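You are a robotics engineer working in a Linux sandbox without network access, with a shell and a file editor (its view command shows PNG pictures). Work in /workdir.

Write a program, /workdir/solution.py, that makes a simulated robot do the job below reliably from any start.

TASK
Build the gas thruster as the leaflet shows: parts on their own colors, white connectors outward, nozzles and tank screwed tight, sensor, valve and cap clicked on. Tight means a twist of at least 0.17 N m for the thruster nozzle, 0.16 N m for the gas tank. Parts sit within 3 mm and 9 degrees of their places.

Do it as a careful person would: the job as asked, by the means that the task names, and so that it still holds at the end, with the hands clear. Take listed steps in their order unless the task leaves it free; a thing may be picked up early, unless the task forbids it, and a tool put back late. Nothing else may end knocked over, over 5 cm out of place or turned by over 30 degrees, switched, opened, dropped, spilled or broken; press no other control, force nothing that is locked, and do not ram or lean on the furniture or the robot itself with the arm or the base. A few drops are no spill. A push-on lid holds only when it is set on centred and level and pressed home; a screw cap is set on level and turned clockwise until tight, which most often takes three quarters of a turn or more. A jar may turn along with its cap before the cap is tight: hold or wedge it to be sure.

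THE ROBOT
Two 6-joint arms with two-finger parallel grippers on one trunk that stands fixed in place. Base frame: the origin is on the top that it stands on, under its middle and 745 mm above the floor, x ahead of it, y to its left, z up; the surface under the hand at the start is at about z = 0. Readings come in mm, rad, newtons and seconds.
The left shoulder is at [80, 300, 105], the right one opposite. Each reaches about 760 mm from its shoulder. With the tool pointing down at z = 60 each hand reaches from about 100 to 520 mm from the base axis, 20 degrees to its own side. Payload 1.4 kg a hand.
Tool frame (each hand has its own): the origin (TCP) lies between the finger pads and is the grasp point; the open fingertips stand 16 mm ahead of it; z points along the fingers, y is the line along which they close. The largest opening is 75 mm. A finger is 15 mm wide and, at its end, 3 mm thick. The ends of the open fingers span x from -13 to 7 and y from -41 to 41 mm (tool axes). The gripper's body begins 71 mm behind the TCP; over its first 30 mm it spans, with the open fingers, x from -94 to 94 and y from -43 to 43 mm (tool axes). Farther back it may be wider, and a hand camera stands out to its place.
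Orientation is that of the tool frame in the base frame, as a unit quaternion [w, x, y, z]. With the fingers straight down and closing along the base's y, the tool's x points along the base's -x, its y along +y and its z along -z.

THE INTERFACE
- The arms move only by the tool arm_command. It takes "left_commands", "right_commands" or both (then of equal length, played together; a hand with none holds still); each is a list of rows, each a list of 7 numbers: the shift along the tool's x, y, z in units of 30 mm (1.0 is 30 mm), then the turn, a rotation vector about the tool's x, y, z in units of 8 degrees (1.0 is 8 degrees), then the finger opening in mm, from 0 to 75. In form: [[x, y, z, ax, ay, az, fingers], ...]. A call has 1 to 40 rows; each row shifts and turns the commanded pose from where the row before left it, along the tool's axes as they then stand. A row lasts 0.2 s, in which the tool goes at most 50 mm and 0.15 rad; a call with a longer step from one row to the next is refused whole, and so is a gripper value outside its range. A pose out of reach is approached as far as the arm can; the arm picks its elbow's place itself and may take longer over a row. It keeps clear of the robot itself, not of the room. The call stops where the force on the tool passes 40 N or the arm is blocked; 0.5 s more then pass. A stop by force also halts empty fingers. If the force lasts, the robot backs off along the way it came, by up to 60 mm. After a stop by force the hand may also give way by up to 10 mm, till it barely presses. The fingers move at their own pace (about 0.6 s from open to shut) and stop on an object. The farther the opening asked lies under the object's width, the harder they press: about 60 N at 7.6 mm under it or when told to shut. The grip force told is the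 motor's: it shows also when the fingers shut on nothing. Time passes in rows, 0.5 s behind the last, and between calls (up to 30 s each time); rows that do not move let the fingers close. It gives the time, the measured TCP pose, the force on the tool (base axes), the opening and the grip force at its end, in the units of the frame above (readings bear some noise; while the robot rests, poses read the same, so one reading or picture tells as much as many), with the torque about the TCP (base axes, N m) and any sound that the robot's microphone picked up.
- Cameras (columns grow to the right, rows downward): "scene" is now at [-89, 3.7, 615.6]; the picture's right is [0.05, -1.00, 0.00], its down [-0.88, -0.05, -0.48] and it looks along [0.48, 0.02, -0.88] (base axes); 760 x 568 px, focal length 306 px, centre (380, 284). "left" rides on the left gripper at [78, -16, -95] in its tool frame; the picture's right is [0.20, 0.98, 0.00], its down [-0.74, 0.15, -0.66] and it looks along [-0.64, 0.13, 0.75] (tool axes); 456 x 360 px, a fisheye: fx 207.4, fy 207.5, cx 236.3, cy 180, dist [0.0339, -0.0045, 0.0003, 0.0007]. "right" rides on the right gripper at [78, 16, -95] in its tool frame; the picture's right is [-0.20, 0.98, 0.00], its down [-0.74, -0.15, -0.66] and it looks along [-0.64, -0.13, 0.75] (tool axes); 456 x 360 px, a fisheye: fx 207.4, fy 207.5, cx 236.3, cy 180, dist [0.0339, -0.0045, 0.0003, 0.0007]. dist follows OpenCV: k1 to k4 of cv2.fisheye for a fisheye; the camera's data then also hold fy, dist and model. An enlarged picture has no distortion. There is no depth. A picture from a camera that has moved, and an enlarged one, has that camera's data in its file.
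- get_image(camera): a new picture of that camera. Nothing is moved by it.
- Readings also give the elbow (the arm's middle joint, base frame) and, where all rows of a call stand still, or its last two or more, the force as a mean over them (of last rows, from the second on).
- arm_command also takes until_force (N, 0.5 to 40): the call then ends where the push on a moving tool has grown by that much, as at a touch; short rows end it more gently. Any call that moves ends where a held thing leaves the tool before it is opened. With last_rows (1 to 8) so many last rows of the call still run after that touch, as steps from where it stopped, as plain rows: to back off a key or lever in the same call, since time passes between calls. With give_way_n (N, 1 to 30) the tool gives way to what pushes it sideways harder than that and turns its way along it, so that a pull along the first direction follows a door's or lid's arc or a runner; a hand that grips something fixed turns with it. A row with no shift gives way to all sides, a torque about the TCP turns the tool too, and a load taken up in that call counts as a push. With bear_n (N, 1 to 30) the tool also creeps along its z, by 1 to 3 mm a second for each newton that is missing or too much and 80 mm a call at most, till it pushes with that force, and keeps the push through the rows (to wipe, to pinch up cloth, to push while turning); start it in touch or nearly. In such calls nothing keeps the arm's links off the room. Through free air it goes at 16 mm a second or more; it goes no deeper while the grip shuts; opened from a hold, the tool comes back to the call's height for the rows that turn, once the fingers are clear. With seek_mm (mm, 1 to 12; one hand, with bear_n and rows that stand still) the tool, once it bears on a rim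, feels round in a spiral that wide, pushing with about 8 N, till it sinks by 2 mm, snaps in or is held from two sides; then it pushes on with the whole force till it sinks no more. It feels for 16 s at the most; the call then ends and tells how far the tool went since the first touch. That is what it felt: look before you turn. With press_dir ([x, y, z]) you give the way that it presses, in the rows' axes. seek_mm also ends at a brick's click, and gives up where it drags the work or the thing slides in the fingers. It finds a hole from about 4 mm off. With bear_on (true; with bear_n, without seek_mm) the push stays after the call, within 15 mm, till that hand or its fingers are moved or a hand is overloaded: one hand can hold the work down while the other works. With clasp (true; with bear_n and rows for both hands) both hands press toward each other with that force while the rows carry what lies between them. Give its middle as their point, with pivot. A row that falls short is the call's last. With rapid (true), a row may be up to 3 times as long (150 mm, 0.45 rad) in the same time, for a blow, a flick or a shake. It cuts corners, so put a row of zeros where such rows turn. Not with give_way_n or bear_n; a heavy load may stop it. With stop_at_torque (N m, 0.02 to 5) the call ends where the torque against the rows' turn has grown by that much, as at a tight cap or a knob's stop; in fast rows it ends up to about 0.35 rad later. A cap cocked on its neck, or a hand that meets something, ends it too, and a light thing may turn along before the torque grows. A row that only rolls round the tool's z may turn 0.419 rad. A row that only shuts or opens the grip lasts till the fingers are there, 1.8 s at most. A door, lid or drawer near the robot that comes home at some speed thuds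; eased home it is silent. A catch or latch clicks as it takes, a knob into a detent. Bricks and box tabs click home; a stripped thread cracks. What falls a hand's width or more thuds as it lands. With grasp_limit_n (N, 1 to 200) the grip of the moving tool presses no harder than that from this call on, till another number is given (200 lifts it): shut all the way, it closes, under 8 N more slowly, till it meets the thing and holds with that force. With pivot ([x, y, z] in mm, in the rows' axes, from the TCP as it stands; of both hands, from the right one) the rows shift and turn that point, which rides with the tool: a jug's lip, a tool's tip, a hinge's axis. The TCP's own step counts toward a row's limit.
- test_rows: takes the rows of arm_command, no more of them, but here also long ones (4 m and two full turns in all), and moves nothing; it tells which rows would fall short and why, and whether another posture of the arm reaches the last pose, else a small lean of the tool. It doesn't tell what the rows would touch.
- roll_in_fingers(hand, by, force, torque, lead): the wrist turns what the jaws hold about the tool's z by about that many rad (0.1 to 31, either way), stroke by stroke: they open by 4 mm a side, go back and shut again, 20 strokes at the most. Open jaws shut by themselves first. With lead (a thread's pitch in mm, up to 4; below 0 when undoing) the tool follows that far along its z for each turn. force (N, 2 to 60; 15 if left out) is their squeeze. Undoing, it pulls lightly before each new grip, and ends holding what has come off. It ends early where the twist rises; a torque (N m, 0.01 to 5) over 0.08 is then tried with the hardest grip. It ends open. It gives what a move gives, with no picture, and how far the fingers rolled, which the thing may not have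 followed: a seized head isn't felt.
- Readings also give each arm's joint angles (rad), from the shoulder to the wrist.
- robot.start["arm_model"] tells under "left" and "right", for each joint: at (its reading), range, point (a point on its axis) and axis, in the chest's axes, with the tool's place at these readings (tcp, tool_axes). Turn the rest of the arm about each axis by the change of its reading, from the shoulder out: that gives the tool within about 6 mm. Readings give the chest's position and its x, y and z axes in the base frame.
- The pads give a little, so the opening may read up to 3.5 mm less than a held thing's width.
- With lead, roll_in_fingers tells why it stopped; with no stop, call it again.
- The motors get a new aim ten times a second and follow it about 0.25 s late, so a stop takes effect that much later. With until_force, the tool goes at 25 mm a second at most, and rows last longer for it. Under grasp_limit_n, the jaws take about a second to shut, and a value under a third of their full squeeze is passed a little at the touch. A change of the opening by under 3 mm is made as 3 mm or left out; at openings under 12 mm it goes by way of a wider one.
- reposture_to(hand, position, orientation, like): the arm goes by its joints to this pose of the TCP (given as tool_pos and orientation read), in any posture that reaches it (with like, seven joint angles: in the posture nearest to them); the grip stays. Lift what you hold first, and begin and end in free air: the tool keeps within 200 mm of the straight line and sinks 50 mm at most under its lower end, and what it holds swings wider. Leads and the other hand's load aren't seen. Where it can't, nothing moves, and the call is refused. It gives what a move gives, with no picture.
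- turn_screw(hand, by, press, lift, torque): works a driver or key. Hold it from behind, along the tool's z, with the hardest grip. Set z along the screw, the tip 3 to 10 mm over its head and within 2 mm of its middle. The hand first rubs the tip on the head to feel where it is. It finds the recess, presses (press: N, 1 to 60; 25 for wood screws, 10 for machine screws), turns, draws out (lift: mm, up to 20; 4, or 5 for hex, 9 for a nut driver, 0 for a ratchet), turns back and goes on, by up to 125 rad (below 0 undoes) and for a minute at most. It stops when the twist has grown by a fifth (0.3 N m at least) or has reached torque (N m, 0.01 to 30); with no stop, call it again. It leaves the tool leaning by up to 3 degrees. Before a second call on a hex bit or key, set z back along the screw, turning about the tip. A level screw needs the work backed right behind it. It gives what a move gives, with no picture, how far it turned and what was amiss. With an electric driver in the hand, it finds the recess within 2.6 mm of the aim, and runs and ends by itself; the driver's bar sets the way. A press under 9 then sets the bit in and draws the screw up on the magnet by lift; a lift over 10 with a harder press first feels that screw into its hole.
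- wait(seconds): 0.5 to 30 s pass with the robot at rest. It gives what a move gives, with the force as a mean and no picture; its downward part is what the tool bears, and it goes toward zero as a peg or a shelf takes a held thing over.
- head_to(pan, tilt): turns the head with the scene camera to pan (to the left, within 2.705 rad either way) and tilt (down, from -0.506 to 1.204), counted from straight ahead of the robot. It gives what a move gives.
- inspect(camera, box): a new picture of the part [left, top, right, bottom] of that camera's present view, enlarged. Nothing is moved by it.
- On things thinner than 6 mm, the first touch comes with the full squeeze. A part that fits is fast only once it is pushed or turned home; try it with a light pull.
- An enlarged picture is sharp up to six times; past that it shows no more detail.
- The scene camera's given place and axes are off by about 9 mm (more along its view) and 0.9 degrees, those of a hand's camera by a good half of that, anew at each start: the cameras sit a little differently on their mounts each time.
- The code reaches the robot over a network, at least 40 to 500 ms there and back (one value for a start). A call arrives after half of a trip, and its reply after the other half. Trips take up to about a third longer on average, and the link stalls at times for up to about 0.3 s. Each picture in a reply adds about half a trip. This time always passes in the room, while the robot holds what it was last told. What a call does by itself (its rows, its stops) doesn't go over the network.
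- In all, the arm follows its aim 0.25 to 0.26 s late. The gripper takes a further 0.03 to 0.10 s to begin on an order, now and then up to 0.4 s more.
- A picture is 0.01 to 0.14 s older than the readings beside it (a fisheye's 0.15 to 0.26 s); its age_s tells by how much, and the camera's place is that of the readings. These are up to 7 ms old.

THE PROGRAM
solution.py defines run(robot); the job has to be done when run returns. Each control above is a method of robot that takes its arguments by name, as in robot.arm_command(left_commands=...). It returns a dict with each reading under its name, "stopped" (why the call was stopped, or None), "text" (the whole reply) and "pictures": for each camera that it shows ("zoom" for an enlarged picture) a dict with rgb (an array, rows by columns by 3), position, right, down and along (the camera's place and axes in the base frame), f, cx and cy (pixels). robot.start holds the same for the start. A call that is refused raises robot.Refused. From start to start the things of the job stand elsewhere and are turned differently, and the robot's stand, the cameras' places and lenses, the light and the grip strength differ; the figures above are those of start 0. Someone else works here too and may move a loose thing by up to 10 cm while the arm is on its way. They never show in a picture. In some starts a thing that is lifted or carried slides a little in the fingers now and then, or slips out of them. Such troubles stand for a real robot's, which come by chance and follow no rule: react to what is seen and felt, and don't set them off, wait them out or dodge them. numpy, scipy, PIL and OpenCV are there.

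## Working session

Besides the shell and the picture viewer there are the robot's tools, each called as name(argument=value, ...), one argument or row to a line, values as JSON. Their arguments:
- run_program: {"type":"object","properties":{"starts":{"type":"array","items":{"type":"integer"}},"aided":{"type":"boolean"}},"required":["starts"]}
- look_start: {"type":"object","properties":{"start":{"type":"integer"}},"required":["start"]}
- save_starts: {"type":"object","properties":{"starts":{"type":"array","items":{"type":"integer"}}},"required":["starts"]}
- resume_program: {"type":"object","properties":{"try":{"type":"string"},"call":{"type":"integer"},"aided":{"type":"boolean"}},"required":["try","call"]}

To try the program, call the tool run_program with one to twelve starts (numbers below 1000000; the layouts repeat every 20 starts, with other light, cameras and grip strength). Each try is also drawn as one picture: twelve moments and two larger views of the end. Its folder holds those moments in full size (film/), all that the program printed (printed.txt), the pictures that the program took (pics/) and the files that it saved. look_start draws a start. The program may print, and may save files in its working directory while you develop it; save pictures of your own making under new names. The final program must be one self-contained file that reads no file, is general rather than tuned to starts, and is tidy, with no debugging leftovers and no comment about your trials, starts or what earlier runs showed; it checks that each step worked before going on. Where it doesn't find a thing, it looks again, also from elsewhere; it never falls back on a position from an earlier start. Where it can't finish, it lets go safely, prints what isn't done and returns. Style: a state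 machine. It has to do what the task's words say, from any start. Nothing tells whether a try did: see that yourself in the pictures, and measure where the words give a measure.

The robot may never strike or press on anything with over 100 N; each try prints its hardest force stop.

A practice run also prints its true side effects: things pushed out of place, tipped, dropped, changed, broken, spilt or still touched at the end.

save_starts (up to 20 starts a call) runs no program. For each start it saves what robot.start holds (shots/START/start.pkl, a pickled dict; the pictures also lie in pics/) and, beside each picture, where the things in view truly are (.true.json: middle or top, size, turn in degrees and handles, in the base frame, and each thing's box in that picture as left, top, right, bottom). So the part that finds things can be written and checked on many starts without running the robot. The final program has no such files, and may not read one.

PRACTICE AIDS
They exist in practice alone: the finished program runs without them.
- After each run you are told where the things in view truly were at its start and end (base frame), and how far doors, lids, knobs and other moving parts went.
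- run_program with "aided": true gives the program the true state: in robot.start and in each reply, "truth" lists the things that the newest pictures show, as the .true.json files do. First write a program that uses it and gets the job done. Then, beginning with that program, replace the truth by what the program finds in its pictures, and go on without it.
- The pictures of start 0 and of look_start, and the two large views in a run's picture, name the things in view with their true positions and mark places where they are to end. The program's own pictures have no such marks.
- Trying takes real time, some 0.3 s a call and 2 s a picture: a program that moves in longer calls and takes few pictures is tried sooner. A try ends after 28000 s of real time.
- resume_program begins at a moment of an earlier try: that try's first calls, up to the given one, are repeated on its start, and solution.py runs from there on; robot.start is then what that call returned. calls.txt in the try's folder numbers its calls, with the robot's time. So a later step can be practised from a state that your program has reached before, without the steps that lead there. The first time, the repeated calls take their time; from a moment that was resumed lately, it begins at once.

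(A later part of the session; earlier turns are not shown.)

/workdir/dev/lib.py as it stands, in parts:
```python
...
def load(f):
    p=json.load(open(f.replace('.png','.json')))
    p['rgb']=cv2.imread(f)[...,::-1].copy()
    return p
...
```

```bash
cd /workdir; python3 - <<'EOF'
import json,glob
for f in ('runs/024_start52/t_0821.json','runs/024_start52/t_0860.json','runs/024_start58/t_0155.json','runs/024_start58/t_0189.json'):
    print([t for t in json.load(open(f)) if t['tilt']>3])
for f in sorted(glob.glob('runs/0*/t_*.json')):
    for t in json.load(open(f)):
        if t['tilt']>50 and t['foot_top_z'][0]<3: print(f[5:17],t['name'],t['centre'],t['size'],t['tilt'],t['foot_top_z'])
EOF
```

```text
[{'name': 'gas tank', 'centre': [273.0, -144.0, 26.0], 'size': [56.0, 56.0, 98.0], 'yaw': -174.0, 'tilt': 94, 'foot_top_z': [-16.0, 68.0]}, {'name': 'yellow plug', 'centre': [243.0, -588.0, 7.0], 'size': [15.0, 15.0, 46.0], 'yaw': -90.0, 'tilt': 90, 'foot_top_z': [-1.0, 16.0]}]
[{'name': 'gas tank', 'centre': [273.0, -144.0, 26.0], 'size': [56.0, 56.0, 98.0], 'yaw': -174.0, 'tilt': 94, 'foot_top_z': [-16.0, 68.0]}, {'name': 'yellow plug', 'centre': [243.0, -588.0, 7.0], 'size': [15.0, 15.0, 46.0], 'yaw': -90.0, 'tilt': 90, 'foot_top_z': [-1.0, 16.0]}]
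[{'name': 'blue valve coil', 'centre': [311.0, -80.0, 12.0], 'size': [33.0, 24.0, 24.0], 'yaw': -105.0, 'tilt': 90, 'foot_top_z': [0.0, 24.0]}, {'name': 'relief valve', 'centre': [315.0, -45.0, 9.0], 'size': [18.0, 18.0, 28.0], 'yaw': -155.0, 'tilt': 90, 'foot_top_z': [-3.0, 21.0]}]
[{'name': 'blue valve coil', 'centre': [311.0, -80.0, 12.0], 'size': [33.0, 24.0, 24.0], 'yaw': -105.0, 'tilt': 90, 'foot_top_z': [0.0, 24.0]}, {'name': 'relief valve', 'centre': [315.0, -45.0, 9.0], 'size': [18.0, 18.0, 28.0], 'yaw': -155.0, 'tilt': 90, 'foot_top_z': [-3.0, 21.0]}]
018_start0/t yellow plug [293.0, -638.0, 7.0] [15.0, 15.0, 46.0] 90 [-1.0, 16.0]
018_start0/t yellow plug [293.0, -638.0, 7.0] [15.0, 15.0, 46.0] 90 [-1.0, 16.0]
018_start0/t yellow plug [293.0, -638.0, 7.0] [15.0, 15.0, 46.0] 90 [-1.0, 16.0]
018_start0/t yellow plug [293.0, -638.0, 7.0] [15.0, 15.0, 46.0] 90 [-1.0, 16.0]
018_start0/t yellow plug [293.0, -638.0, 7.0] [15.0, 15.0, 46.0] 90 [-1.0, 16.0]
018_start0/t yellow plug [293.0, -638.0, 7.0] [15.0, 15.0, 46.0] 90 [-1.0, 16.0]
018_start0/t yellow plug [293.0, -638.0, 7.0] [15.0, 15.0, 46.0] 90 [-1.0, 16.0]
018_start0/t yellow plug [293.0, -638.0, 7.0] [15.0, 15.0, 46.0] 90 [-1.0, 16.0]
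018_start0/t yellow plug [293.0, -638.0, 7.0] [15.0, 15.0, 46.0] 90 [-1.0, 16.0]
018_start0/t yellow plug [293.0, -638.0, 7.0] [15.0, 15.0, 46.0] 90 [-1.0, 16.0]
018_start0/t yellow plug [293.0, -638.0, 7.0] [15.0, 15.0, 46.0] 90 [-1.0, 16.0]
018_start0/t yellow plug [293.0, -638.0, 7.0] [15.0, 15.0, 46.0] 90 [-1.0, 16.0]
018_start0/t yellow plug [293.0, -638.0, 7.0] [15.0, 15.0, 46.0] 90 [-1.0, 16.0]
018_start0/t yellow plug [293.0, -638.0, 7.0] [15.0, 15.0, 46.0] 90 [-1.0, 16.0]
018_start0/t yellow plug [293.0, -638.0, 7.0] [15.0, 15.0, 46.0] 90 [-1.0, 16.0]
018_start0/t yellow plug [293.0, -638.0, 7.0] [15.0, 15.0, 46.0] 90 [-1.0, 16.0]
018_start0/t yellow plug [293.0, -638.0, 7.0] [15.0, 15.0, 46.0] 90 [-1.0, 16.0]
018_start0/t yellow plug [293.0, -638.0, 7.0] [15.0, 15.0, 46.0] 90 [-1.0, 16.0]
018_start0/t yellow plug [293.0, -638.0, 7.0] [15.0, 15.0, 46.0] 90 [-1.0, 16.0]
018_start0/t yellow plug [293.0, -638.0, 7.0] [15.0, 15.0, 46.0] 90 [-1.0, 16.0]
018_start0/t yellow plug [293.0, -638.0, 7.0] [15.0, 15.0, 46.0] 90 [-1.0, 16.0]
018_start0/t yellow plug [293.0, -638.0, 7.0] [15.0, 15.0, 46.0] 90 [-1.0, 16.0]
018_start0/t yellow plug [293.0, -638.0, 7.0] [15.0, 15.0, 46.0] 90 [-1.0, 16.0]
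018_start0/t yellow plug [293.0, -638.0, 7.0] [15.0, 15.0, 46.0] 90 [-1.0, 16.0]
018_start0/t yellow plug [293.0, -638.0, 7.0] [15.0, 15.0, 46.0] 90 [-1.0, 16.0]
018_start0/t yellow plug [293.0, -638.0, 7.0] [15.0, 15.0, 46.0] 90 [-1.0, 16.0]
018_start0/t yellow plug [293.0, -638.0, 7.0] [15.0, 15.0, 46.0] 90 [-1.0, 16.0]
018_start0/t yellow plug [293.0, -638.0, 7.0] [15.0, 15.0, 46.0] 90 [-1.0, 16.0]
018_start0/t yellow plug [293.0, -638.0, 7.0] [15.0, 15.0, 46.0] 90 [-1.0, 16.0]
018_start0/t yellow plug [293.0, -638.0, 7.0] [15.0, 15.0, 46.0] 90 [-1.0, 16.0]
018_start0/t yellow plug [293.0, -638.0, 7.0] [15.0, 15.0, 46.0] 90 [-1.0, 16.0]
018_start0/t yellow plug [293.0, -638.0, 7.0] [15.0, 15.0, 46.0] 90 [-1.0, 16.0]
018_start0/t yellow plug [293.0, -638.0, 7.0] [15.0, 15.0, 46.0] 90 [-1.0, 16.0]
018_start0/t yellow plug [293.0, -638.0, 7.0] [15.0, 15.0, 46.0] 90 [-1.0, 16.0]
018_start0/t yellow plug [293.0, -638.0, 7.0] [15.0, 15.0, 46.0] 90 [-1.0, 16.0]
018_start0/t yellow plug [293.0, -638.0, 7.0] [15.0, 15.0, 46.0] 90 [-1.0, 16.0]
018_start0/t yellow plug [293.0, -638.0, 7.0] [15.0, 15.0, 46.0] 90 [-1.0, 16.0]
018_start0/t yellow plug [293.0, -638.0, 7.0] [15.0, 15.0, 46.0] 90 [-1.0, 16.0]
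018_start0/t yellow plug [293.0, -638.0, 7.0] [15.0, 15.0, 46.0] 90 [-1.0, 16.0]
018_start0/t yellow plug [293.0, -638.0, 7.0] [15.0, 15.0, 46.0] 90 [-1.0, 16.0]
018_start0/t yellow plug [293.0, -638.0, 7.0] [15.0, 15.0, 46.0] 90 [-1.0, 16.0]
018_start0/t yellow plug [293.0, -638.0, 7.0] [15.0, 15.0, 46.0] 90 [-1.0, 16.0]
018_start0/t yellow plug [293.0, -638.0, 7.0] [15.0, 15.0, 46.0] 90 [-1.0, 16.0]
018_start0/t yellow plug [293.0, -638.0, 7.0] [15.0, 15.0, 46.0] 90 [-1.0, 16.0]
018_start0/t yellow plug [293.0, -638.0, 7.0] [15.0, 15.0, 46.0] 90 [-1.0, 16.0]
018_start12/ yellow plug [243.0, -588.0, 7.0] [15.0, 15.0, 46.0] 90 [-1.0, 16.0]
018_start12/ yellow plug [243.0, -588.0, 7.0] [15.0, 15.0, 46.0] 90 [-1.0, 16.0]
018_start12/ yellow plug [243.0, -588.0, 7.0] [15.0, 15.0, 46.0] 90 [-1.0, 16.0]
018_start12/ yellow plug [243.0, -588.0, 7.0] [15.0, 15.0, 46.0] 90 [-1.0, 16.0]
018_start12/ yellow plug [243.0, -588.0, 7.0] [15.0, 15.0, 46.0] 90 [-1.0, 16.0]
018_start12/ yellow plug [243.0, -588.0, 7.0] [15.0, 15.0, 46.0] 90 [-1.0, 16.0]
018_start12/ yellow plug [243.0, -588.0, 7.0] [15.0, 15.0, 46.0] 90 [-1.0, 16.0]
018_start12/ yellow plug [243.0, -588.0, 7.0] [15.0, 15.0, 46.0] 90 [-1.0, 16.0]
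018_start12/ yellow plug [243.0, -588.0, 7.0] [15.0, 15.0, 46.0] 90 [-1.0, 16.0]
018_start12/ yellow plug [243.0, -588.0, 7.0] [15.0, 15.0, 46.0] 90 [-1.0, 16.0]
018_start12/ yellow plug [243.0, -588.0, 7.0] [15.0, 15.0, 46.0] 90 [-1.0, 16.0]
018_start12/ yellow plug [243.0, -588.0, 7.0] [15.0, 15.0, 46.0] 90 [-1.0, 16.0]
018_start12/ yellow plug [243.0, -588.0, 7.0] [15.0, 15.0, 46.0] 90 [-1.0, 16.0]
018_start12/ yellow plug [243.0, -588.0, 7.0] [15.0, 15.0, 46.0] 90 [-1.0, 16.0]
018_start12/ yellow plug [243.0, -588.0, 7.0] [15.0, 15.0, 46.0] 90 [-1.0, 16.0]
018_start12/ yellow plug [243.0, -588.0, 7.0] [15.0, 15.0, 46.0] 90 [-1.0, 16.0]
018_start12/ yellow plug [243.0, -588.0, 7.0] [15.0, 15.0, 46.0] 90 [-1.0, 16.0]
018_start12/ yellow plug [243.0, -588.0, 7.0] [15.0, 15.0, 46.0] 90 [-1.0, 16.0]
018_start12/ yellow plug [243.0, -588.0, 7.0] [15.0, 15.0, 46.0] 90 [-1.0, 16.0]
018_start12/ yellow plug [243.0, -588.0, 7.0] [15.0, 15.0, 46.0] 90 [-1.0, 16.0]
018_start12/ yellow plug [243.0, -588.0, 7.0] [15.0, 15.0, 46.0] 90 [-1.0, 16.0]
018_start12/ yellow plug [243.0, -588.0, 7.0] [15.0, 15.0, 46.0] 90 [-1.0, 16.0]
018_start12/ yellow plug [243.0, -588.0, 7.0] [15.0, 15.0, 46.0] 90 [-1.0, 16.0]
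018_start12/ yellow plug [243.0, -588.0, 7.0] [15.0, 15.0, 46.0] 90 [-1.0, 16.0]
018_start12/ yellow plug [243.0, -588.0, 7.0] [15.0, 15.0, 46.0] 90 [-1.0, 16.0]
018_start12/ yellow plug [243.0, -588.0, 7.0] [15.0, 15.0, 46.0] 90 [-1.0, 16.0]
018_start12/ yellow plug [243.0, -588.0, 7.0] [15.0, 15.0, 46.0] 90 [-1.0, 16.0]
018_start12/ yellow plug [243.0, -588.0, 7.0] [15.0, 15.0, 46.0] 90 [-1.0, 16.0]
018_start12/ yellow plug [243.0, -588.0, 7.0] [15.0, 15.0, 46.0] 90 [-1.0, 16.0]
018_start12/ yellow plug [243.0, -588.0, 7.0] [15.0, 15.0, 46.0] 90 [-1.0, 16.0]
018_start12/ yellow plug [243.0, -588.0, 7.0] [15.0, 15.0, 46.0] 90 [-1.0, 16.0]
018_start12/ yellow plug [243.0, -588.0, 7.0] [15.0, 15.0, 46.0] 90 [-1.0, 16.0]
018_start12/ yellow plug [243.0, -588.0, 7.0] [15.0, 15.0, 46.0] 90 [-1.0, 16.0]
018_start12/ yellow plug [243.0, -588.0, 7.0] [15.0, 15.0, 46.0] 90 [-1.0, 16.0]
018_start12/ yellow plug [243.0, -588.0, 7.0] [15.0, 15.0, 46.0] 90 [-1.0, 16.0]
018_start12/ yellow plug [243.0, -588.0, 7.0] [15.0, 15.0, 46.0] 90 [-1.0, 16.0]
018_start12/ yellow plug [243.0, -588.0, 7.0] [15.0, 15.0, 46.0] 90 [-1.0, 16.0]
018_start12/ yellow plug [243.0, -588.0, 7.0] [15.0, 15.0, 46.0] 90 [-1.0, 16.0]
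018_start12/ yellow plug [243.0, -588.0, 7.0] [15.0, 15.0, 46.0] 90 [-1.0, 16.0]
018_start12/ yellow plug [243.0, -588.0, 7.0] [15.0, 15.0, 46.0] 90 [-1.0, 16.0]
018_start12/ yellow plug [243.0, -588.0, 7.0] [15.0, 15.0, 46.0] 90 [-1.0, 16.0]
018_start12/ yellow plug [243.0, -588.0, 7.0] [15.0, 15.0, 46.0] 90 [-1.0, 16.0]
018_start12/ yellow plug [243.0, -588.0, 7.0] [15.0, 15.0, 46.0] 90 [-1.0, 16.0]
019_start20/ yellow plug [293.0, -638.0, 7.0] [15.0, 15.0, 46.0] 90 [-1.0, 16.0]
019_start20/ yellow plug [293.0, -638.0, 7.0] [15.0, 15.0, 46.0] 90 [-1.0, 16.0]
019_start20/ yellow plug [293.0, -638.0, 7.0] [15.0, 15.0, 46.0] 90 [-1.0, 16.0]
019_start20/ yellow plug [293.0, -638.0, 7.0] [15.0, 15.0, 46.0] 90 [-1.0, 16.0]
019_start20/ yellow plug [293.0, -638.0, 7.0] [15.0, 15.0, 46.0] 90 [-1.0, 16.0]
019_start20/ yellow plug [293.0, -638.0, 7.0] [15.0, 15.0, 46.0] 90 [-1.0, 16.0]
019_start20/ yellow plug [293.0, -638.0, 7.0] [15.0, 15.0, 46.0] 90 [-1.0, 16.0]
019_start20/ yellow plug [293.0, -638.0, 7.0] [15.0, 15.0, 46.0] 90 [-1.0, 16.0]
019_start20/ yellow plug [293.0, -638.0, 7.0] [15.0, 15.0, 46.0] 90 [-1.0, 16.0]
019_start20/ yellow plug [293.0, -638.0, 7.0] [15.0, 15.0, 46.0] 90 [-1.0, 16.0]
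019_start20/ yellow plug [293.0, -638.0, 7.0] [15.0, 15.0, 46.0] 90 [-1.0, 16.0]
019_start20/ yellow plug [293.0, -638.0, 7.0] [15.0, 15.0, 46.0] 90 [-1.0, 16.0]
019_start20/ yellow plug [293.0, -638.0, 7.0] [15.0, 15.0, 46.0] 90 [-1.0, 16.0]
019_start20/ yellow plug [293.0, -638.0, 7.0] [15.0, 15.0, 46.0] 90 [-1.0, 16.0]
019_start20/ yellow plug [293.0, -638.0, 7.0] [15.0, 15.0, 46.0] 90 [-1.0, 16.0]
019_start20/ yellow plug [293.0, -638.0, 7.0] [15.0, 15.0, 46.0] 90 [-1.0, 16.0]
019_start20/ yellow plug [293.0, -638.0, 7.0] [15.0, 15.0, 46.0] 90 [-1.0, 16.0]
019_start20/ yellow plug [293.0, -638.0, 7.0] [15.0, 15.0, 46.0] 90 [-1.0, 16.0]
019_start20/ yellow plug [293.0, -638.0, 7.0] [15.0, 15.0, 46.0] 90 [-1.0, 16.0]
019_start20/ yellow plug [293.0, -638.0, 7.0] [15.0, 15.0, 46.0] 90 [-1.0, 16.0]
019_start20/ yellow plug [293.0, -638.0, 7.0] [15.0, 15.0, 46.0] 90 [-1.0, 16.0]
019_start20/ yellow plug [293.0, -638.0, 7.0] [15.0, 15.0, 46.0] 90 [-1.0, 16.0]
019_start20/ yellow plug [293.0, -638.0, 7.0] [15.0, 15.0, 46.0] 90 [-1.0, 16.0]
019_start20/ yellow plug [293.0, -638.0, 7.0] [15.0, 15.0, 46.0] 90 [-1.0, 16.0]
019_start20/ yellow plug [293.0, -638.0, 7.0] [15.0, 15.0, 46.0] 90 [-1.0, 16.0]
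019_start6/t yellow plug [243.0, -588.0, 7.0] [15.0, 15.0, 46.0] 90 [-1.0, 16.0]
019_start6/t yellow plug [243.0, -588.0, 7.0] [15.0, 15.0, 46.0] 90 [-1.0, 16.0]
019_start6/t yellow plug [243.0, -588.0, 7.0] [15.0, 15.0, 46.0] 90 [-1.0, 16.0]
019_start6/t yellow plug [243.0, -588.0, 7.0] [15.0, 15.0, 46.0] 90 [-1.0, 16.0]
019_start6/t yellow plug [243.0, -588.0, 7.0] [15.0, 15.0, 46.0] 90 [-1.0, 16.0]
019_start6/t yellow plug [243.0, -588.0, 7.0] [15.0, 15.0, 46.0] 90 [-1.0, 16.0]
019_start6/t yellow plug [243.0, -588.0, 7.0] [15.0, 15.0, 46.0] 90 [-1.0, 16.0]
019_start6/t yellow plug [243.0, -588.0, 7.0] [15.0, 15.0, 46.0] 90 [-1.0, 16.0]
019_start6/t yellow plug [243.0, -588.0, 7.0] [15.0, 15.0, 46.0] 90 [-1.0, 16.0]
019_start6/t yellow plug [243.0, -588.0, 7.0] [15.0, 15.0, 46.0] 90 [-1.0, 16.0]
019_start6/t yellow plug [243.0, -588.0, 7.0] [15.0, 15.0, 46.0] 90 [-1.0, 16.0]
019_start6/t yellow plug [243.0, -588.0, 7.0] [15.0, 15.0, 46.0] 90 [-1.0, 16.0]
019_start6/t yellow plug [243.0, -588.0, 7.0] [15.0, 15.0, 46.0] 90 [-1.0, 16.0]
019_start6/t yellow plug [243.0, -588.0, 7.0] [15.0, 15.0, 46.0] 90 [-1.0, 16.0]
019_start6/t yellow plug [243.0, -588.0, 7.0] [15.0, 15.0, 46.0] 90 [-1.0, 16.0]
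019_start6/t yellow plug [243.0, -588.0, 7.0] [15.0, 15.0, 46.0] 90 [-1.0, 16.0]
019_start6/t yellow plug [243.0, -588.0, 7.0] [15.0, 15.0, 46.0] 90 [-1.0, 16.0]
019_start6/t yellow plug [243.0, -588.0, 7.0] [15.0, 15.0, 46.0] 90 [-1.0, 16.0]
019_start6/t yellow plug [243.0, -588.0, 7.0] [15.0, 15.0, 46.0] 90 [-1.0, 16.0]
019_start6/t yellow plug [243.0, -588.0, 7.0] [15.0, 15.0, 46.0] 90 [-1.0, 16.0]
019_start6/t yellow plug [243.0, -588.0, 7.0] [15.0, 15.0, 46.0] 90 [-1.0, 16.0]
019_start6/t yellow plug [243.0, -588.0, 7.0] [15.0, 15.0, 46.0] 90 [-1.0, 16.0]
019_start6/t yellow plug [243.0, -588.0, 7.0] [15.0, 15.0, 46.0] 90 [-1.0, 16.0]
019_start6/t yellow plug [243.0, -588.0, 7.0] [15.0, 15.0, 46.0] 90 [-1.0, 16.0]
019_start6/t yellow plug [243.0, -588.0, 7.0] [15.0, 15.0, 46.0] 90 [-1.0, 16.0]
019_start6/t yellow plug [243.0, -588.0, 7.0] [15.0, 15.0, 46.0] 90 [-1.0, 16.0]
019_start6/t yellow plug [243.0, -588.0, 7.0] [15.0, 15.0, 46.0] 90 [-1.0, 16.0]
019_start6/t yellow plug [243.0, -588.0, 7.0] [15.0, 15.0, 46.0] 90 [-1.0, 16.0]
019_start6/t yellow plug [243.0, -588.0, 7.0] [15.0, 15.0, 46.0] 90 [-1.0, 16.0]
019_start6/t yellow plug [243.0, -588.0, 7.0] [15.0, 15.0, 46.0] 90 [-1.0, 16.0]
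019_start6/t yellow plug [243.0, -588.0, 7.0] [15.0, 15.0, 46.0] 90 [-1.0, 16.0]
019_start6/t yellow plug [243.0, -588.0, 7.0] [15.0, 15.0, 46.0] 90 [-1.0, 16.0]
019_start6/t yellow plug [243.0, -588.0, 7.0] [15.0, 15.0, 46.0] 90 [-1.0, 16.0]
019_start6/t yellow plug [243.0, -588.0, 7.0] [15.0, 15.0, 46.0] 90 [-1.0, 16.0]
019_start6/t yellow plug [243.0, -588.0, 7.0] [15.0, 15.0, 46.0] 90 [-1.0, 16.0]
019_start6/t yellow plug [243.0, -588.0, 7.0] [15.0, 15.0, 46.0] 90 [-1.0, 16.0]
019_start6/t yellow plug [243.0, -588.0, 7.0] [15.0, 15.0, 46.0] 90 [-1.0, 16.0]
019_start6/t yellow plug [243.0, -588.0, 7.0] [15.0, 15.0, 46.0] 90 [-1.0, 16.0]
019_start6/t yellow plug [243.0, -588.0, 7.0] [15.0, 15.0, 46.0] 90 [-1.0, 16.0]
019_start6/t yellow plug [243.0, -588.0, 7.0] [15.0, 15.0, 46.0] 90 [-1.0, 16.0]
019_start6/t yellow plug [243.0, -588.0, 7.0] [15.0, 15.0, 46.0] 90 [-1.0, 16.0]
019_start6/t yellow plug [243.0, -588.0, 7.0] [15.0, 15.0, 46.0] 90 [-1.0, 16.0]
019_start6/t yellow plug [243.0, -588.0, 7.0] [15.0, 15.0, 46.0] 90 [-1.0, 16.0]
019_start6/t yellow plug [243.0, -588.0, 7.0] [15.0, 15.0, 46.0] 90 [-1.0, 16.0]
019_start6/t yellow plug [243.0, -588.0, 7.0] [15.0, 15.0, 46.0] 90 [-1.0, 16.0]
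019_start6/t yellow plug [243.0, -588.0, 7.0] [15.0, 15.0, 46.0] 90 [-1.0, 16.0]
019_start6/t yellow plug [243.0, -588.0, 7.0] [15.0, 15.0, 46.0] 90 [-1.0, 16.0]
019_start6/t yellow plug [243.0, -588.0, 7.0] [15.0, 15.0, 46.0] 90 [-1.0, 16.0]
019_start6/t yellow plug [243.0, -588.0, 7.0] [15.0, 15.0, 46.0] 90 [-1.0, 16.0]
019_start6/t yellow plug [243.0, -588.0, 7.0] [15.0, 15.0, 46.0] 90 [-1.0, 16.0]
019_start6/t yellow plug [243.0, -588.0, 7.0] [15.0, 15.0, 46.0] 90 [-1.0, 16.0]
019_start6/t yellow plug [243.0, -588.0, 7.0] [15.0, 15.0, 46.0] 90 [-1.0, 16.0]
019_start6/t yellow plug [243.0, -588.0, 7.0] [15.0, 15.0, 46.0] 90 [-1.0, 16.0]
019_start6/t yellow plug [243.0, -588.0, 7.0] [15.0, 15.0, 46.0] 90 [-1.0, 16.0]
019_start6/t yellow plug [243.0, -588.0, 7.0] [15.0, 15.0, 46.0] 90 [-1.0, 16.0]
019_start6/t yellow plug [243.0, -588.0, 7.0] [15.0, 15.0, 46.0] 90 [-1.0, 16.0]
019_start6/t yellow plug [243.0, -588.0, 7.0] [15.0, 15.0, 46.0] 90 [-1.0, 16.0]
019_start6/t yellow plug [243.0, -588.0, 7.0] [15.0, 15.0, 46.0] 90 [-1.0, 16.0]
019_start6/t yellow plug [243.0, -588.0, 7.0] [15.0, 15.0, 46.0] 90 [-1.0, 16.0]
< truncated lines 177-642 >
...243.0, -588.0, 7.0] [15.0, 15.0, 46.0] 90 [-1.0, 16.0]
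024_start46/ yellow plug [243.0, -588.0, 7.0] [15.0, 15.0, 46.0] 90 [-1.0, 16.0]
024_start46/ yellow plug [243.0, -588.0, 7.0] [15.0, 15.0, 46.0] 90 [-1.0, 16.0]
024_start46/ yellow plug [243.0, -588.0, 7.0] [15.0, 15.0, 46.0] 90 [-1.0, 16.0]
024_start46/ yellow plug [243.0, -588.0, 7.0] [15.0, 15.0, 46.0] 90 [-1.0, 16.0]
024_start46/ yellow plug [243.0, -588.0, 7.0] [15.0, 15.0, 46.0] 90 [-1.0, 16.0]
024_start46/ yellow plug [243.0, -588.0, 7.0] [15.0, 15.0, 46.0] 90 [-1.0, 16.0]
024_start46/ yellow plug [243.0, -588.0, 7.0] [15.0, 15.0, 46.0] 90 [-1.0, 16.0]
024_start46/ yellow plug [243.0, -588.0, 7.0] [15.0, 15.0, 46.0] 90 [-1.0, 16.0]
024_start46/ yellow plug [243.0, -588.0, 7.0] [15.0, 15.0, 46.0] 90 [-1.0, 16.0]
024_start46/ yellow plug [243.0, -588.0, 7.0] [15.0, 15.0, 46.0] 90 [-1.0, 16.0]
024_start46/ yellow plug [243.0, -588.0, 7.0] [15.0, 15.0, 46.0] 90 [-1.0, 16.0]
024_start46/ yellow plug [243.0, -588.0, 7.0] [15.0, 15.0, 46.0] 90 [-1.0, 16.0]
024_start46/ yellow plug [243.0, -588.0, 7.0] [15.0, 15.0, 46.0] 90 [-1.0, 16.0]
024_start46/ yellow plug [243.0, -588.0, 7.0] [15.0, 15.0, 46.0] 90 [-1.0, 16.0]
024_start46/ yellow plug [243.0, -588.0, 7.0] [15.0, 15.0, 46.0] 90 [-1.0, 16.0]
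024_start46/ yellow plug [243.0, -588.0, 7.0] [15.0, 15.0, 46.0] 90 [-1.0, 16.0]
024_start46/ yellow plug [243.0, -588.0, 7.0] [15.0, 15.0, 46.0] 90 [-1.0, 16.0]
024_start46/ yellow plug [243.0, -588.0, 7.0] [15.0, 15.0, 46.0] 90 [-1.0, 16.0]
024_start46/ yellow plug [243.0, -588.0, 7.0] [15.0, 15.0, 46.0] 90 [-1.0, 16.0]
024_start46/ yellow plug [243.0, -588.0, 7.0] [15.0, 15.0, 46.0] 90 [-1.0, 16.0]
024_start46/ yellow plug [243.0, -588.0, 7.0] [15.0, 15.0, 46.0] 90 [-1.0, 16.0]
024_start46/ yellow plug [243.0, -588.0, 7.0] [15.0, 15.0, 46.0] 90 [-1.0, 16.0]
024_start46/ yellow plug [243.0, -588.0, 7.0] [15.0, 15.0, 46.0] 90 [-1.0, 16.0]
024_start46/ yellow plug [243.0, -588.0, 7.0] [15.0, 15.0, 46.0] 90 [-1.0, 16.0]
024_start46/ yellow plug [243.0, -588.0, 7.0] [15.0, 15.0, 46.0] 90 [-1.0, 16.0]
024_start46/ yellow plug [243.0, -588.0, 7.0] [15.0, 15.0, 46.0] 90 [-1.0, 16.0]
024_start46/ yellow plug [243.0, -588.0, 7.0] [15.0, 15.0, 46.0] 90 [-1.0, 16.0]
024_start46/ yellow plug [243.0, -588.0, 7.0] [15.0, 15.0, 46.0] 90 [-1.0, 16.0]
024_start46/ yellow plug [243.0, -588.0, 7.0] [15.0, 15.0, 46.0] 90 [-1.0, 16.0]
024_start46/ yellow plug [243.0, -588.0, 7.0] [15.0, 15.0, 46.0] 90 [-1.0, 16.0]
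024_start46/ yellow plug [243.0, -588.0, 7.0] [15.0, 15.0, 46.0] 90 [-1.0, 16.0]
024_start46/ yellow plug [243.0, -588.0, 7.0] [15.0, 15.0, 46.0] 90 [-1.0, 16.0]
024_start46/ yellow plug [243.0, -588.0, 7.0] [15.0, 15.0, 46.0] 90 [-1.0, 16.0]
024_start46/ yellow plug [243.0, -588.0, 7.0] [15.0, 15.0, 46.0] 90 [-1.0, 16.0]
024_start46/ yellow plug [243.0, -588.0, 7.0] [15.0, 15.0, 46.0] 90 [-1.0, 16.0]
024_start46/ yellow plug [243.0, -588.0, 7.0] [15.0, 15.0, 46.0] 90 [-1.0, 16.0]
024_start46/ yellow plug [243.0, -588.0, 7.0] [15.0, 15.0, 46.0] 90 [-1.0, 16.0]
024_start52/ yellow plug [243.0, -588.0, 7.0] [15.0, 15.0, 46.0] 90 [-1.0, 16.0]
024_start52/ yellow plug [243.0, -588.0, 7.0] [15.0, 15.0, 46.0] 90 [-1.0, 16.0]
024_start52/ yellow plug [243.0, -588.0, 7.0] [15.0, 15.0, 46.0] 90 [-1.0, 16.0]
024_start52/ yellow plug [243.0, -588.0, 7.0] [15.0, 15.0, 46.0] 90 [-1.0, 16.0]
024_start52/ yellow plug [243.0, -588.0, 7.0] [15.0, 15.0, 46.0] 90 [-1.0, 16.0]
024_start52/ yellow plug [243.0, -588.0, 7.0] [15.0, 15.0, 46.0] 90 [-1.0, 16.0]
024_start52/ yellow plug [243.0, -588.0, 7.0] [15.0, 15.0, 46.0] 90 [-1.0, 16.0]
024_start52/ yellow plug [243.0, -588.0, 7.0] [15.0, 15.0, 46.0] 90 [-1.0, 16.0]
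024_start52/ yellow plug [243.0, -588.0, 7.0] [15.0, 15.0, 46.0] 90 [-1.0, 16.0]
024_start52/ yellow plug [243.0, -588.0, 7.0] [15.0, 15.0, 46.0] 90 [-1.0, 16.0]
024_start52/ yellow plug [243.0, -588.0, 7.0] [15.0, 15.0, 46.0] 90 [-1.0, 16.0]
024_start52/ yellow plug [243.0, -588.0, 7.0] [15.0, 15.0, 46.0] 90 [-1.0, 16.0]
024_start52/ yellow plug [243.0, -588.0, 7.0] [15.0, 15.0, 46.0] 90 [-1.0, 16.0]
024_start52/ yellow plug [243.0, -588.0, 7.0] [15.0, 15.0, 46.0] 90 [-1.0, 16.0]
024_start52/ yellow plug [243.0, -588.0, 7.0] [15.0, 15.0, 46.0] 90 [-1.0, 16.0]
024_start52/ yellow plug [243.0, -588.0, 7.0] [15.0, 15.0, 46.0] 90 [-1.0, 16.0]
024_start52/ yellow plug [243.0, -588.0, 7.0] [15.0, 15.0, 46.0] 90 [-1.0, 16.0]
024_start52/ yellow plug [243.0, -588.0, 7.0] [15.0, 15.0, 46.0] 90 [-1.0, 16.0]
024_start52/ yellow plug [243.0, -588.0, 7.0] [15.0, 15.0, 46.0] 90 [-1.0, 16.0]
024_start52/ yellow plug [243.0, -588.0, 7.0] [15.0, 15.0, 46.0] 90 [-1.0, 16.0]
024_start52/ yellow plug [243.0, -588.0, 7.0] [15.0, 15.0, 46.0] 90 [-1.0, 16.0]
024_start52/ yellow plug [243.0, -588.0, 7.0] [15.0, 15.0, 46.0] 90 [-1.0, 16.0]
024_start52/ yellow plug [243.0, -588.0, 7.0] [15.0, 15.0, 46.0] 90 [-1.0, 16.0]
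024_start52/ yellow plug [243.0, -588.0, 7.0] [15.0, 15.0, 46.0] 90 [-1.0, 16.0]
024_start52/ yellow plug [243.0, -588.0, 7.0] [15.0, 15.0, 46.0] 90 [-1.0, 16.0]
024_start52/ yellow plug [243.0, -588.0, 7.0] [15.0, 15.0, 46.0] 90 [-1.0, 16.0]
024_start52/ yellow plug [243.0, -588.0, 7.0] [15.0, 15.0, 46.0] 90 [-1.0, 16.0]
024_start52/ gas tank [273.0, -144.0, 26.0] [56.0, 56.0, 98.0] 94 [-16.0, 68.0]
024_start52/ yellow plug [243.0, -588.0, 7.0] [15.0, 15.0, 46.0] 90 [-1.0, 16.0]
024_start52/ gas tank [273.0, -144.0, 26.0] [56.0, 56.0, 98.0] 94 [-16.0, 68.0]
024_start52/ yellow plug [243.0, -588.0, 7.0] [15.0, 15.0, 46.0] 90 [-1.0, 16.0]
024_start52/ gas tank [273.0, -144.0, 26.0] [56.0, 56.0, 98.0] 94 [-16.0, 68.0]
024_start52/ yellow plug [243.0, -588.0, 7.0] [15.0, 15.0, 46.0] 90 [-1.0, 16.0]
024_start52/ gas tank [273.0, -144.0, 26.0] [56.0, 56.0, 98.0] 94 [-16.0, 68.0]
024_start52/ yellow plug [243.0, -588.0, 7.0] [15.0, 15.0, 46.0] 90 [-1.0, 16.0]
024_start52/ gas tank [273.0, -144.0, 26.0] [56.0, 56.0, 98.0] 94 [-16.0, 68.0]
024_start52/ yellow plug [243.0, -588.0, 7.0] [15.0, 15.0, 46.0] 90 [-1.0, 16.0]
024_start52/ gas tank [273.0, -144.0, 26.0] [56.0, 56.0, 98.0] 94 [-16.0, 68.0]
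024_start52/ yellow plug [243.0, -588.0, 7.0] [15.0, 15.0, 46.0] 90 [-1.0, 16.0]
024_start52/ gas tank [273.0, -144.0, 26.0] [56.0, 56.0, 98.0] 94 [-16.0, 68.0]
024_start52/ yellow plug [243.0, -588.0, 7.0] [15.0, 15.0, 46.0] 90 [-1.0, 16.0]
024_start52/ gas tank [273.0, -144.0, 26.0] [56.0, 56.0, 98.0] 94 [-16.0, 68.0]
024_start52/ yellow plug [243.0, -588.0, 7.0] [15.0, 15.0, 46.0] 90 [-1.0, 16.0]
024_start52/ gas tank [273.0, -144.0, 26.0] [56.0, 56.0, 98.0] 94 [-16.0, 68.0]
024_start52/ yellow plug [243.0, -588.0, 7.0] [15.0, 15.0, 46.0] 90 [-1.0, 16.0]
024_start52/ gas tank [273.0, -144.0, 26.0] [56.0, 56.0, 98.0] 94 [-16.0, 68.0]
024_start52/ yellow plug [243.0, -588.0, 7.0] [15.0, 15.0, 46.0] 90 [-1.0, 16.0]
024_start52/ gas tank [273.0, -144.0, 26.0] [56.0, 56.0, 98.0] 94 [-16.0, 68.0]
024_start52/ yellow plug [243.0, -588.0, 7.0] [15.0, 15.0, 46.0] 90 [-1.0, 16.0]
024_start52/ gas tank [273.0, -144.0, 26.0] [56.0, 56.0, 98.0] 94 [-16.0, 68.0]
024_start52/ yellow plug [243.0, -588.0, 7.0] [15.0, 15.0, 46.0] 90 [-1.0, 16.0]
024_start52/ gas tank [273.0, -144.0, 26.0] [56.0, 56.0, 98.0] 94 [-16.0, 68.0]
024_start52/ yellow plug [243.0, -588.0, 7.0] [15.0, 15.0, 46.0] 90 [-1.0, 16.0]
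024_start52/ gas tank [273.0, -144.0, 26.0] [56.0, 56.0, 98.0] 94 [-16.0, 68.0]
024_start52/ yellow plug [243.0, -588.0, 7.0] [15.0, 15.0, 46.0] 90 [-1.0, 16.0]
024_start52/ gas tank [273.0, -144.0, 26.0] [56.0, 56.0, 98.0] 94 [-16.0, 68.0]
024_start52/ yellow plug [243.0, -588.0, 7.0] [15.0, 15.0, 46.0] 90 [-1.0, 16.0]
024_start52/ gas tank [273.0, -144.0, 26.0] [56.0, 56.0, 98.0] 94 [-16.0, 68.0]
024_start52/ yellow plug [243.0, -588.0, 7.0] [15.0, 15.0, 46.0] 90 [-1.0, 16.0]
024_start52/ gas tank [273.0, -144.0, 26.0] [56.0, 56.0, 98.0] 94 [-16.0, 68.0]
024_start52/ yellow plug [243.0, -588.0, 7.0] [15.0, 15.0, 46.0] 90 [-1.0, 16.0]
024_start52/ gas tank [273.0, -144.0, 26.0] [56.0, 56.0, 98.0] 94 [-16.0, 68.0]
024_start52/ yellow plug [243.0, -588.0, 7.0] [15.0, 15.0, 46.0] 90 [-1.0, 16.0]
024_start52/ gas tank [273.0, -144.0, 26.0] [56.0, 56.0, 98.0] 94 [-16.0, 68.0]
024_start52/ gas tank [273.0, -144.0, 26.0] [56.0, 56.0, 98.0] 94 [-16.0, 68.0]
024_start52/ gas tank [273.0, -144.0, 26.0] [56.0, 56.0, 98.0] 94 [-16.0, 68.0]
024_start52/ gas tank [273.0, -144.0, 26.0] [56.0, 56.0, 98.0] 94 [-16.0, 68.0]
024_start52/ gas tank [273.0, -144.0, 26.0] [56.0, 56.0, 98.0] 94 [-16.0, 68.0]
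024_start52/ gas tank [273.0, -144.0, 26.0] [56.0, 56.0, 98.0] 94 [-16.0, 68.0]
024_start52/ gas tank [273.0, -144.0, 26.0] [56.0, 56.0, 98.0] 94 [-16.0, 68.0]
024_start52/ gas tank [273.0, -144.0, 26.0] [56.0, 56.0, 98.0] 94 [-16.0, 68.0]
024_start52/ yellow plug [243.0, -588.0, 7.0] [15.0, 15.0, 46.0] 90 [-1.0, 16.0]
024_start52/ gas tank [273.0, -144.0, 26.0] [56.0, 56.0, 98.0] 94 [-16.0, 68.0]
024_start52/ yellow plug [243.0, -588.0, 7.0] [15.0, 15.0, 46.0] 90 [-1.0, 16.0]
024_start52/ gas tank [273.0, -144.0, 26.0] [56.0, 56.0, 98.0] 94 [-16.0, 68.0]
024_start52/ yellow plug [243.0, -588.0, 7.0] [15.0, 15.0, 46.0] 90 [-1.0, 16.0]
024_start52/ gas tank [273.0, -144.0, 26.0] [56.0, 56.0, 98.0] 94 [-16.0, 68.0]
024_start52/ yellow plug [243.0, -588.0, 7.0] [15.0, 15.0, 46.0] 90 [-1.0, 16.0]
024_start52/ yellow plug [243.0, -588.0, 7.0] [15.0, 15.0, 46.0] 90 [-1.0, 16.0]
024_start52/ yellow plug [243.0, -588.0, 7.0] [15.0, 15.0, 46.0] 90 [-1.0, 16.0]
024_start52/ yellow plug [243.0, -588.0, 7.0] [15.0, 15.0, 46.0] 90 [-1.0, 16.0]
024_start52/ yellow plug [243.0, -588.0, 7.0] [15.0, 15.0, 46.0] 90 [-1.0, 16.0]
024_start52/ yellow plug [243.0, -588.0, 7.0] [15.0, 15.0, 46.0] 90 [-1.0, 16.0]
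024_start52/ yellow plug [243.0, -588.0, 7.0] [15.0, 15.0, 46.0] 90 [-1.0, 16.0]
024_start58/ blue valve coil [311.0, -80.0, 12.0] [33.0, 24.0, 24.0] 90 [0.0, 24.0]
024_start58/ relief valve [315.0, -45.0, 9.0] [18.0, 18.0, 28.0] 90 [-3.0, 21.0]
024_start58/ blue valve coil [311.0, -80.0, 12.0] [33.0, 24.0, 24.0] 90 [0.0, 24.0]
024_start58/ relief valve [315.0, -45.0, 9.0] [18.0, 18.0, 28.0] 90 [-3.0, 21.0]
024_start58/ blue valve coil [311.0, -80.0, 12.0] [33.0, 24.0, 24.0] 90 [0.0, 24.0]
024_start58/ relief valve [315.0, -45.0, 9.0] [18.0, 18.0, 28.0] 90 [-3.0, 21.0]
024_start58/ blue valve coil [311.0, -80.0, 12.0] [33.0, 24.0, 24.0] 90 [0.0, 24.0]
024_start58/ relief valve [315.0, -45.0, 9.0] [18.0, 18.0, 28.0] 90 [-3.0, 21.0]
024_start58/ blue valve coil [311.0, -80.0, 12.0] [33.0, 24.0, 24.0] 90 [0.0, 24.0]
024_start58/ relief valve [315.0, -45.0, 9.0] [18.0, 18.0, 28.0] 90 [-3.0, 21.0]
024_start58/ blue valve coil [311.0, -80.0, 12.0] [33.0, 24.0, 24.0] 90 [0.0, 24.0]
024_start58/ relief valve [315.0, -45.0, 9.0] [18.0, 18.0, 28.0] 90 [-3.0, 21.0]
024_start58/ blue valve coil [311.0, -80.0, 12.0] [33.0, 24.0, 24.0] 90 [0.0, 24.0]
024_start58/ relief valve [315.0, -45.0, 9.0] [18.0, 18.0, 28.0] 90 [-3.0, 21.0]
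024_start58/ blue valve coil [311.0, -80.0, 12.0] [33.0, 24.0, 24.0] 90 [0.0, 24.0]
024_start58/ relief valve [315.0, -45.0, 9.0] [18.0, 18.0, 28.0] 90 [-3.0, 21.0]
024_start58/ blue valve coil [311.0, -80.0, 12.0] [33.0, 24.0, 24.0] 90 [0.0, 24.0]
024_start58/ relief valve [315.0, -45.0, 9.0] [18.0, 18.0, 28.0] 90 [-3.0, 21.0]
024_start58/ blue valve coil [311.0, -80.0, 12.0] [33.0, 24.0, 24.0] 90 [0.0, 24.0]
024_start58/ relief valve [315.0, -45.0, 9.0] [18.0, 18.0, 28.0] 90 [-3.0, 21.0]
024_start58/ blue valve coil [311.0, -80.0, 12.0] [33.0, 24.0, 24.0] 90 [0.0, 24.0]
024_start58/ relief valve [315.0, -45.0, 9.0] [18.0, 18.0, 28.0] 90 [-3.0, 21.0]
024_start58/ blue valve coil [311.0, -80.0, 12.0] [33.0, 24.0, 24.0] 90 [0.0, 24.0]
024_start58/ relief valve [315.0, -45.0, 9.0] [18.0, 18.0, 28.0] 90 [-3.0, 21.0]
024_start58/ blue valve coil [311.0, -80.0, 12.0] [33.0, 24.0, 24.0] 90 [0.0, 24.0]
024_start58/ relief valve [315.0, -45.0, 9.0] [18.0, 18.0, 28.0] 90 [-3.0, 21.0]
024_start58/ blue valve coil [311.0, -80.0, 12.0] [33.0, 24.0, 24.0] 90 [0.0, 24.0]
024_start58/ relief valve [315.0, -45.0, 9.0] [18.0, 18.0, 28.0] 90 [-3.0, 21.0]
024_start58/ blue valve coil [311.0, -80.0, 12.0] [33.0, 24.0, 24.0] 90 [0.0, 24.0]
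024_start58/ relief valve [315.0, -45.0, 9.0] [18.0, 18.0, 28.0] 90 [-3.0, 21.0]
024_start58/ blue valve coil [311.0, -80.0, 12.0] [33.0, 24.0, 24.0] 90 [0.0, 24.0]
024_start58/ relief valve [315.0, -45.0, 9.0] [18.0, 18.0, 28.0] 90 [-3.0, 21.0]
024_start58/ blue valve coil [311.0, -80.0, 12.0] [33.0, 24.0, 24.0] 90 [0.0, 24.0]
024_start58/ relief valve [315.0, -45.0, 9.0] [18.0, 18.0, 28.0] 90 [-3.0, 21.0]
024_start58/ blue valve coil [311.0, -80.0, 12.0] [33.0, 24.0, 24.0] 90 [0.0, 24.0]
024_start58/ relief valve [315.0, -45.0, 9.0] [18.0, 18.0, 28.0] 90 [-3.0, 21.0]
024_start58/ blue valve coil [311.0, -80.0, 12.0] [33.0, 24.0, 24.0] 90 [0.0, 24.0]
024_start58/ relief valve [315.0, -45.0, 9.0] [18.0, 18.0, 28.0] 90 [-3.0, 21.0]
024_start58/ blue valve coil [311.0, -80.0, 12.0] [33.0, 24.0, 24.0] 90 [0.0, 24.0]
024_start58/ relief valve [315.0, -45.0, 9.0] [18.0, 18.0, 28.0] 90 [-3.0, 21.0]
024_start58/ blue valve coil [311.0, -80.0, 12.0] [33.0, 24.0, 24.0] 90 [0.0, 24.0]
024_start58/ relief valve [315.0, -45.0, 9.0] [18.0, 18.0, 28.0] 90 [-3.0, 21.0]
024_start58/ blue valve coil [311.0, -80.0, 12.0] [33.0, 24.0, 24.0] 90 [0.0, 24.0]
024_start58/ relief valve [315.0, -45.0, 9.0] [18.0, 18.0, 28.0] 90 [-3.0, 21.0]
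024_start58/ blue valve coil [311.0, -80.0, 12.0] [33.0, 24.0, 24.0] 90 [0.0, 24.0]
024_start58/ relief valve [315.0, -45.0, 9.0] [18.0, 18.0, 28.0] 90 [-3.0, 21.0]
024_start58/ blue valve coil [311.0, -80.0, 12.0] [33.0, 24.0, 24.0] 90 [0.0, 24.0]
024_start58/ relief valve [315.0, -45.0, 9.0] [18.0, 18.0, 28.0] 90 [-3.0, 21.0]
024_start58/ blue valve coil [311.0, -80.0, 12.0] [33.0, 24.0, 24.0] 90 [0.0, 24.0]
024_start58/ relief valve [315.0, -45.0, 9.0] [18.0, 18.0, 28.0] 90 [-3.0, 21.0]
024_start58/ blue valve coil [311.0, -80.0, 12.0] [33.0, 24.0, 24.0] 90 [0.0, 24.0]
024_start58/ relief valve [315.0, -45.0, 9.0] [18.0, 18.0, 28.0] 90 [-3.0, 21.0]
024_start58/ blue valve coil [311.0, -80.0, 12.0] [33.0, 24.0, 24.0] 90 [0.0, 24.0]
024_start58/ relief valve [315.0, -45.0, 9.0] [18.0, 18.0, 28.0] 90 [-3.0, 21.0]
024_start58/ blue valve coil [311.0, -80.0, 12.0] [33.0, 24.0, 24.0] 90 [0.0, 24.0]
024_start58/ relief valve [315.0, -45.0, 9.0] [18.0, 18.0, 28.0] 90 [-3.0, 21.0]
024_start58/ blue valve coil [311.0, -80.0, 12.0] [33.0, 24.0, 24.0] 90 [0.0, 24.0]
024_start58/ relief valve [315.0, -45.0, 9.0] [18.0, 18.0, 28.0] 90 [-3.0, 21.0]
024_start58/ blue valve coil [311.0, -80.0, 12.0] [33.0, 24.0, 24.0] 90 [0.0, 24.0]
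024_start58/ relief valve [315.0, -45.0, 9.0] [18.0, 18.0, 28.0] 90 [-3.0, 21.0]
024_start58/ blue valve coil [311.0, -80.0, 12.0] [33.0, 24.0, 24.0] 90 [0.0, 24.0]
024_start58/ relief valve [315.0, -45.0, 9.0] [18.0, 18.0, 28.0] 90 [-3.0, 21.0]
```

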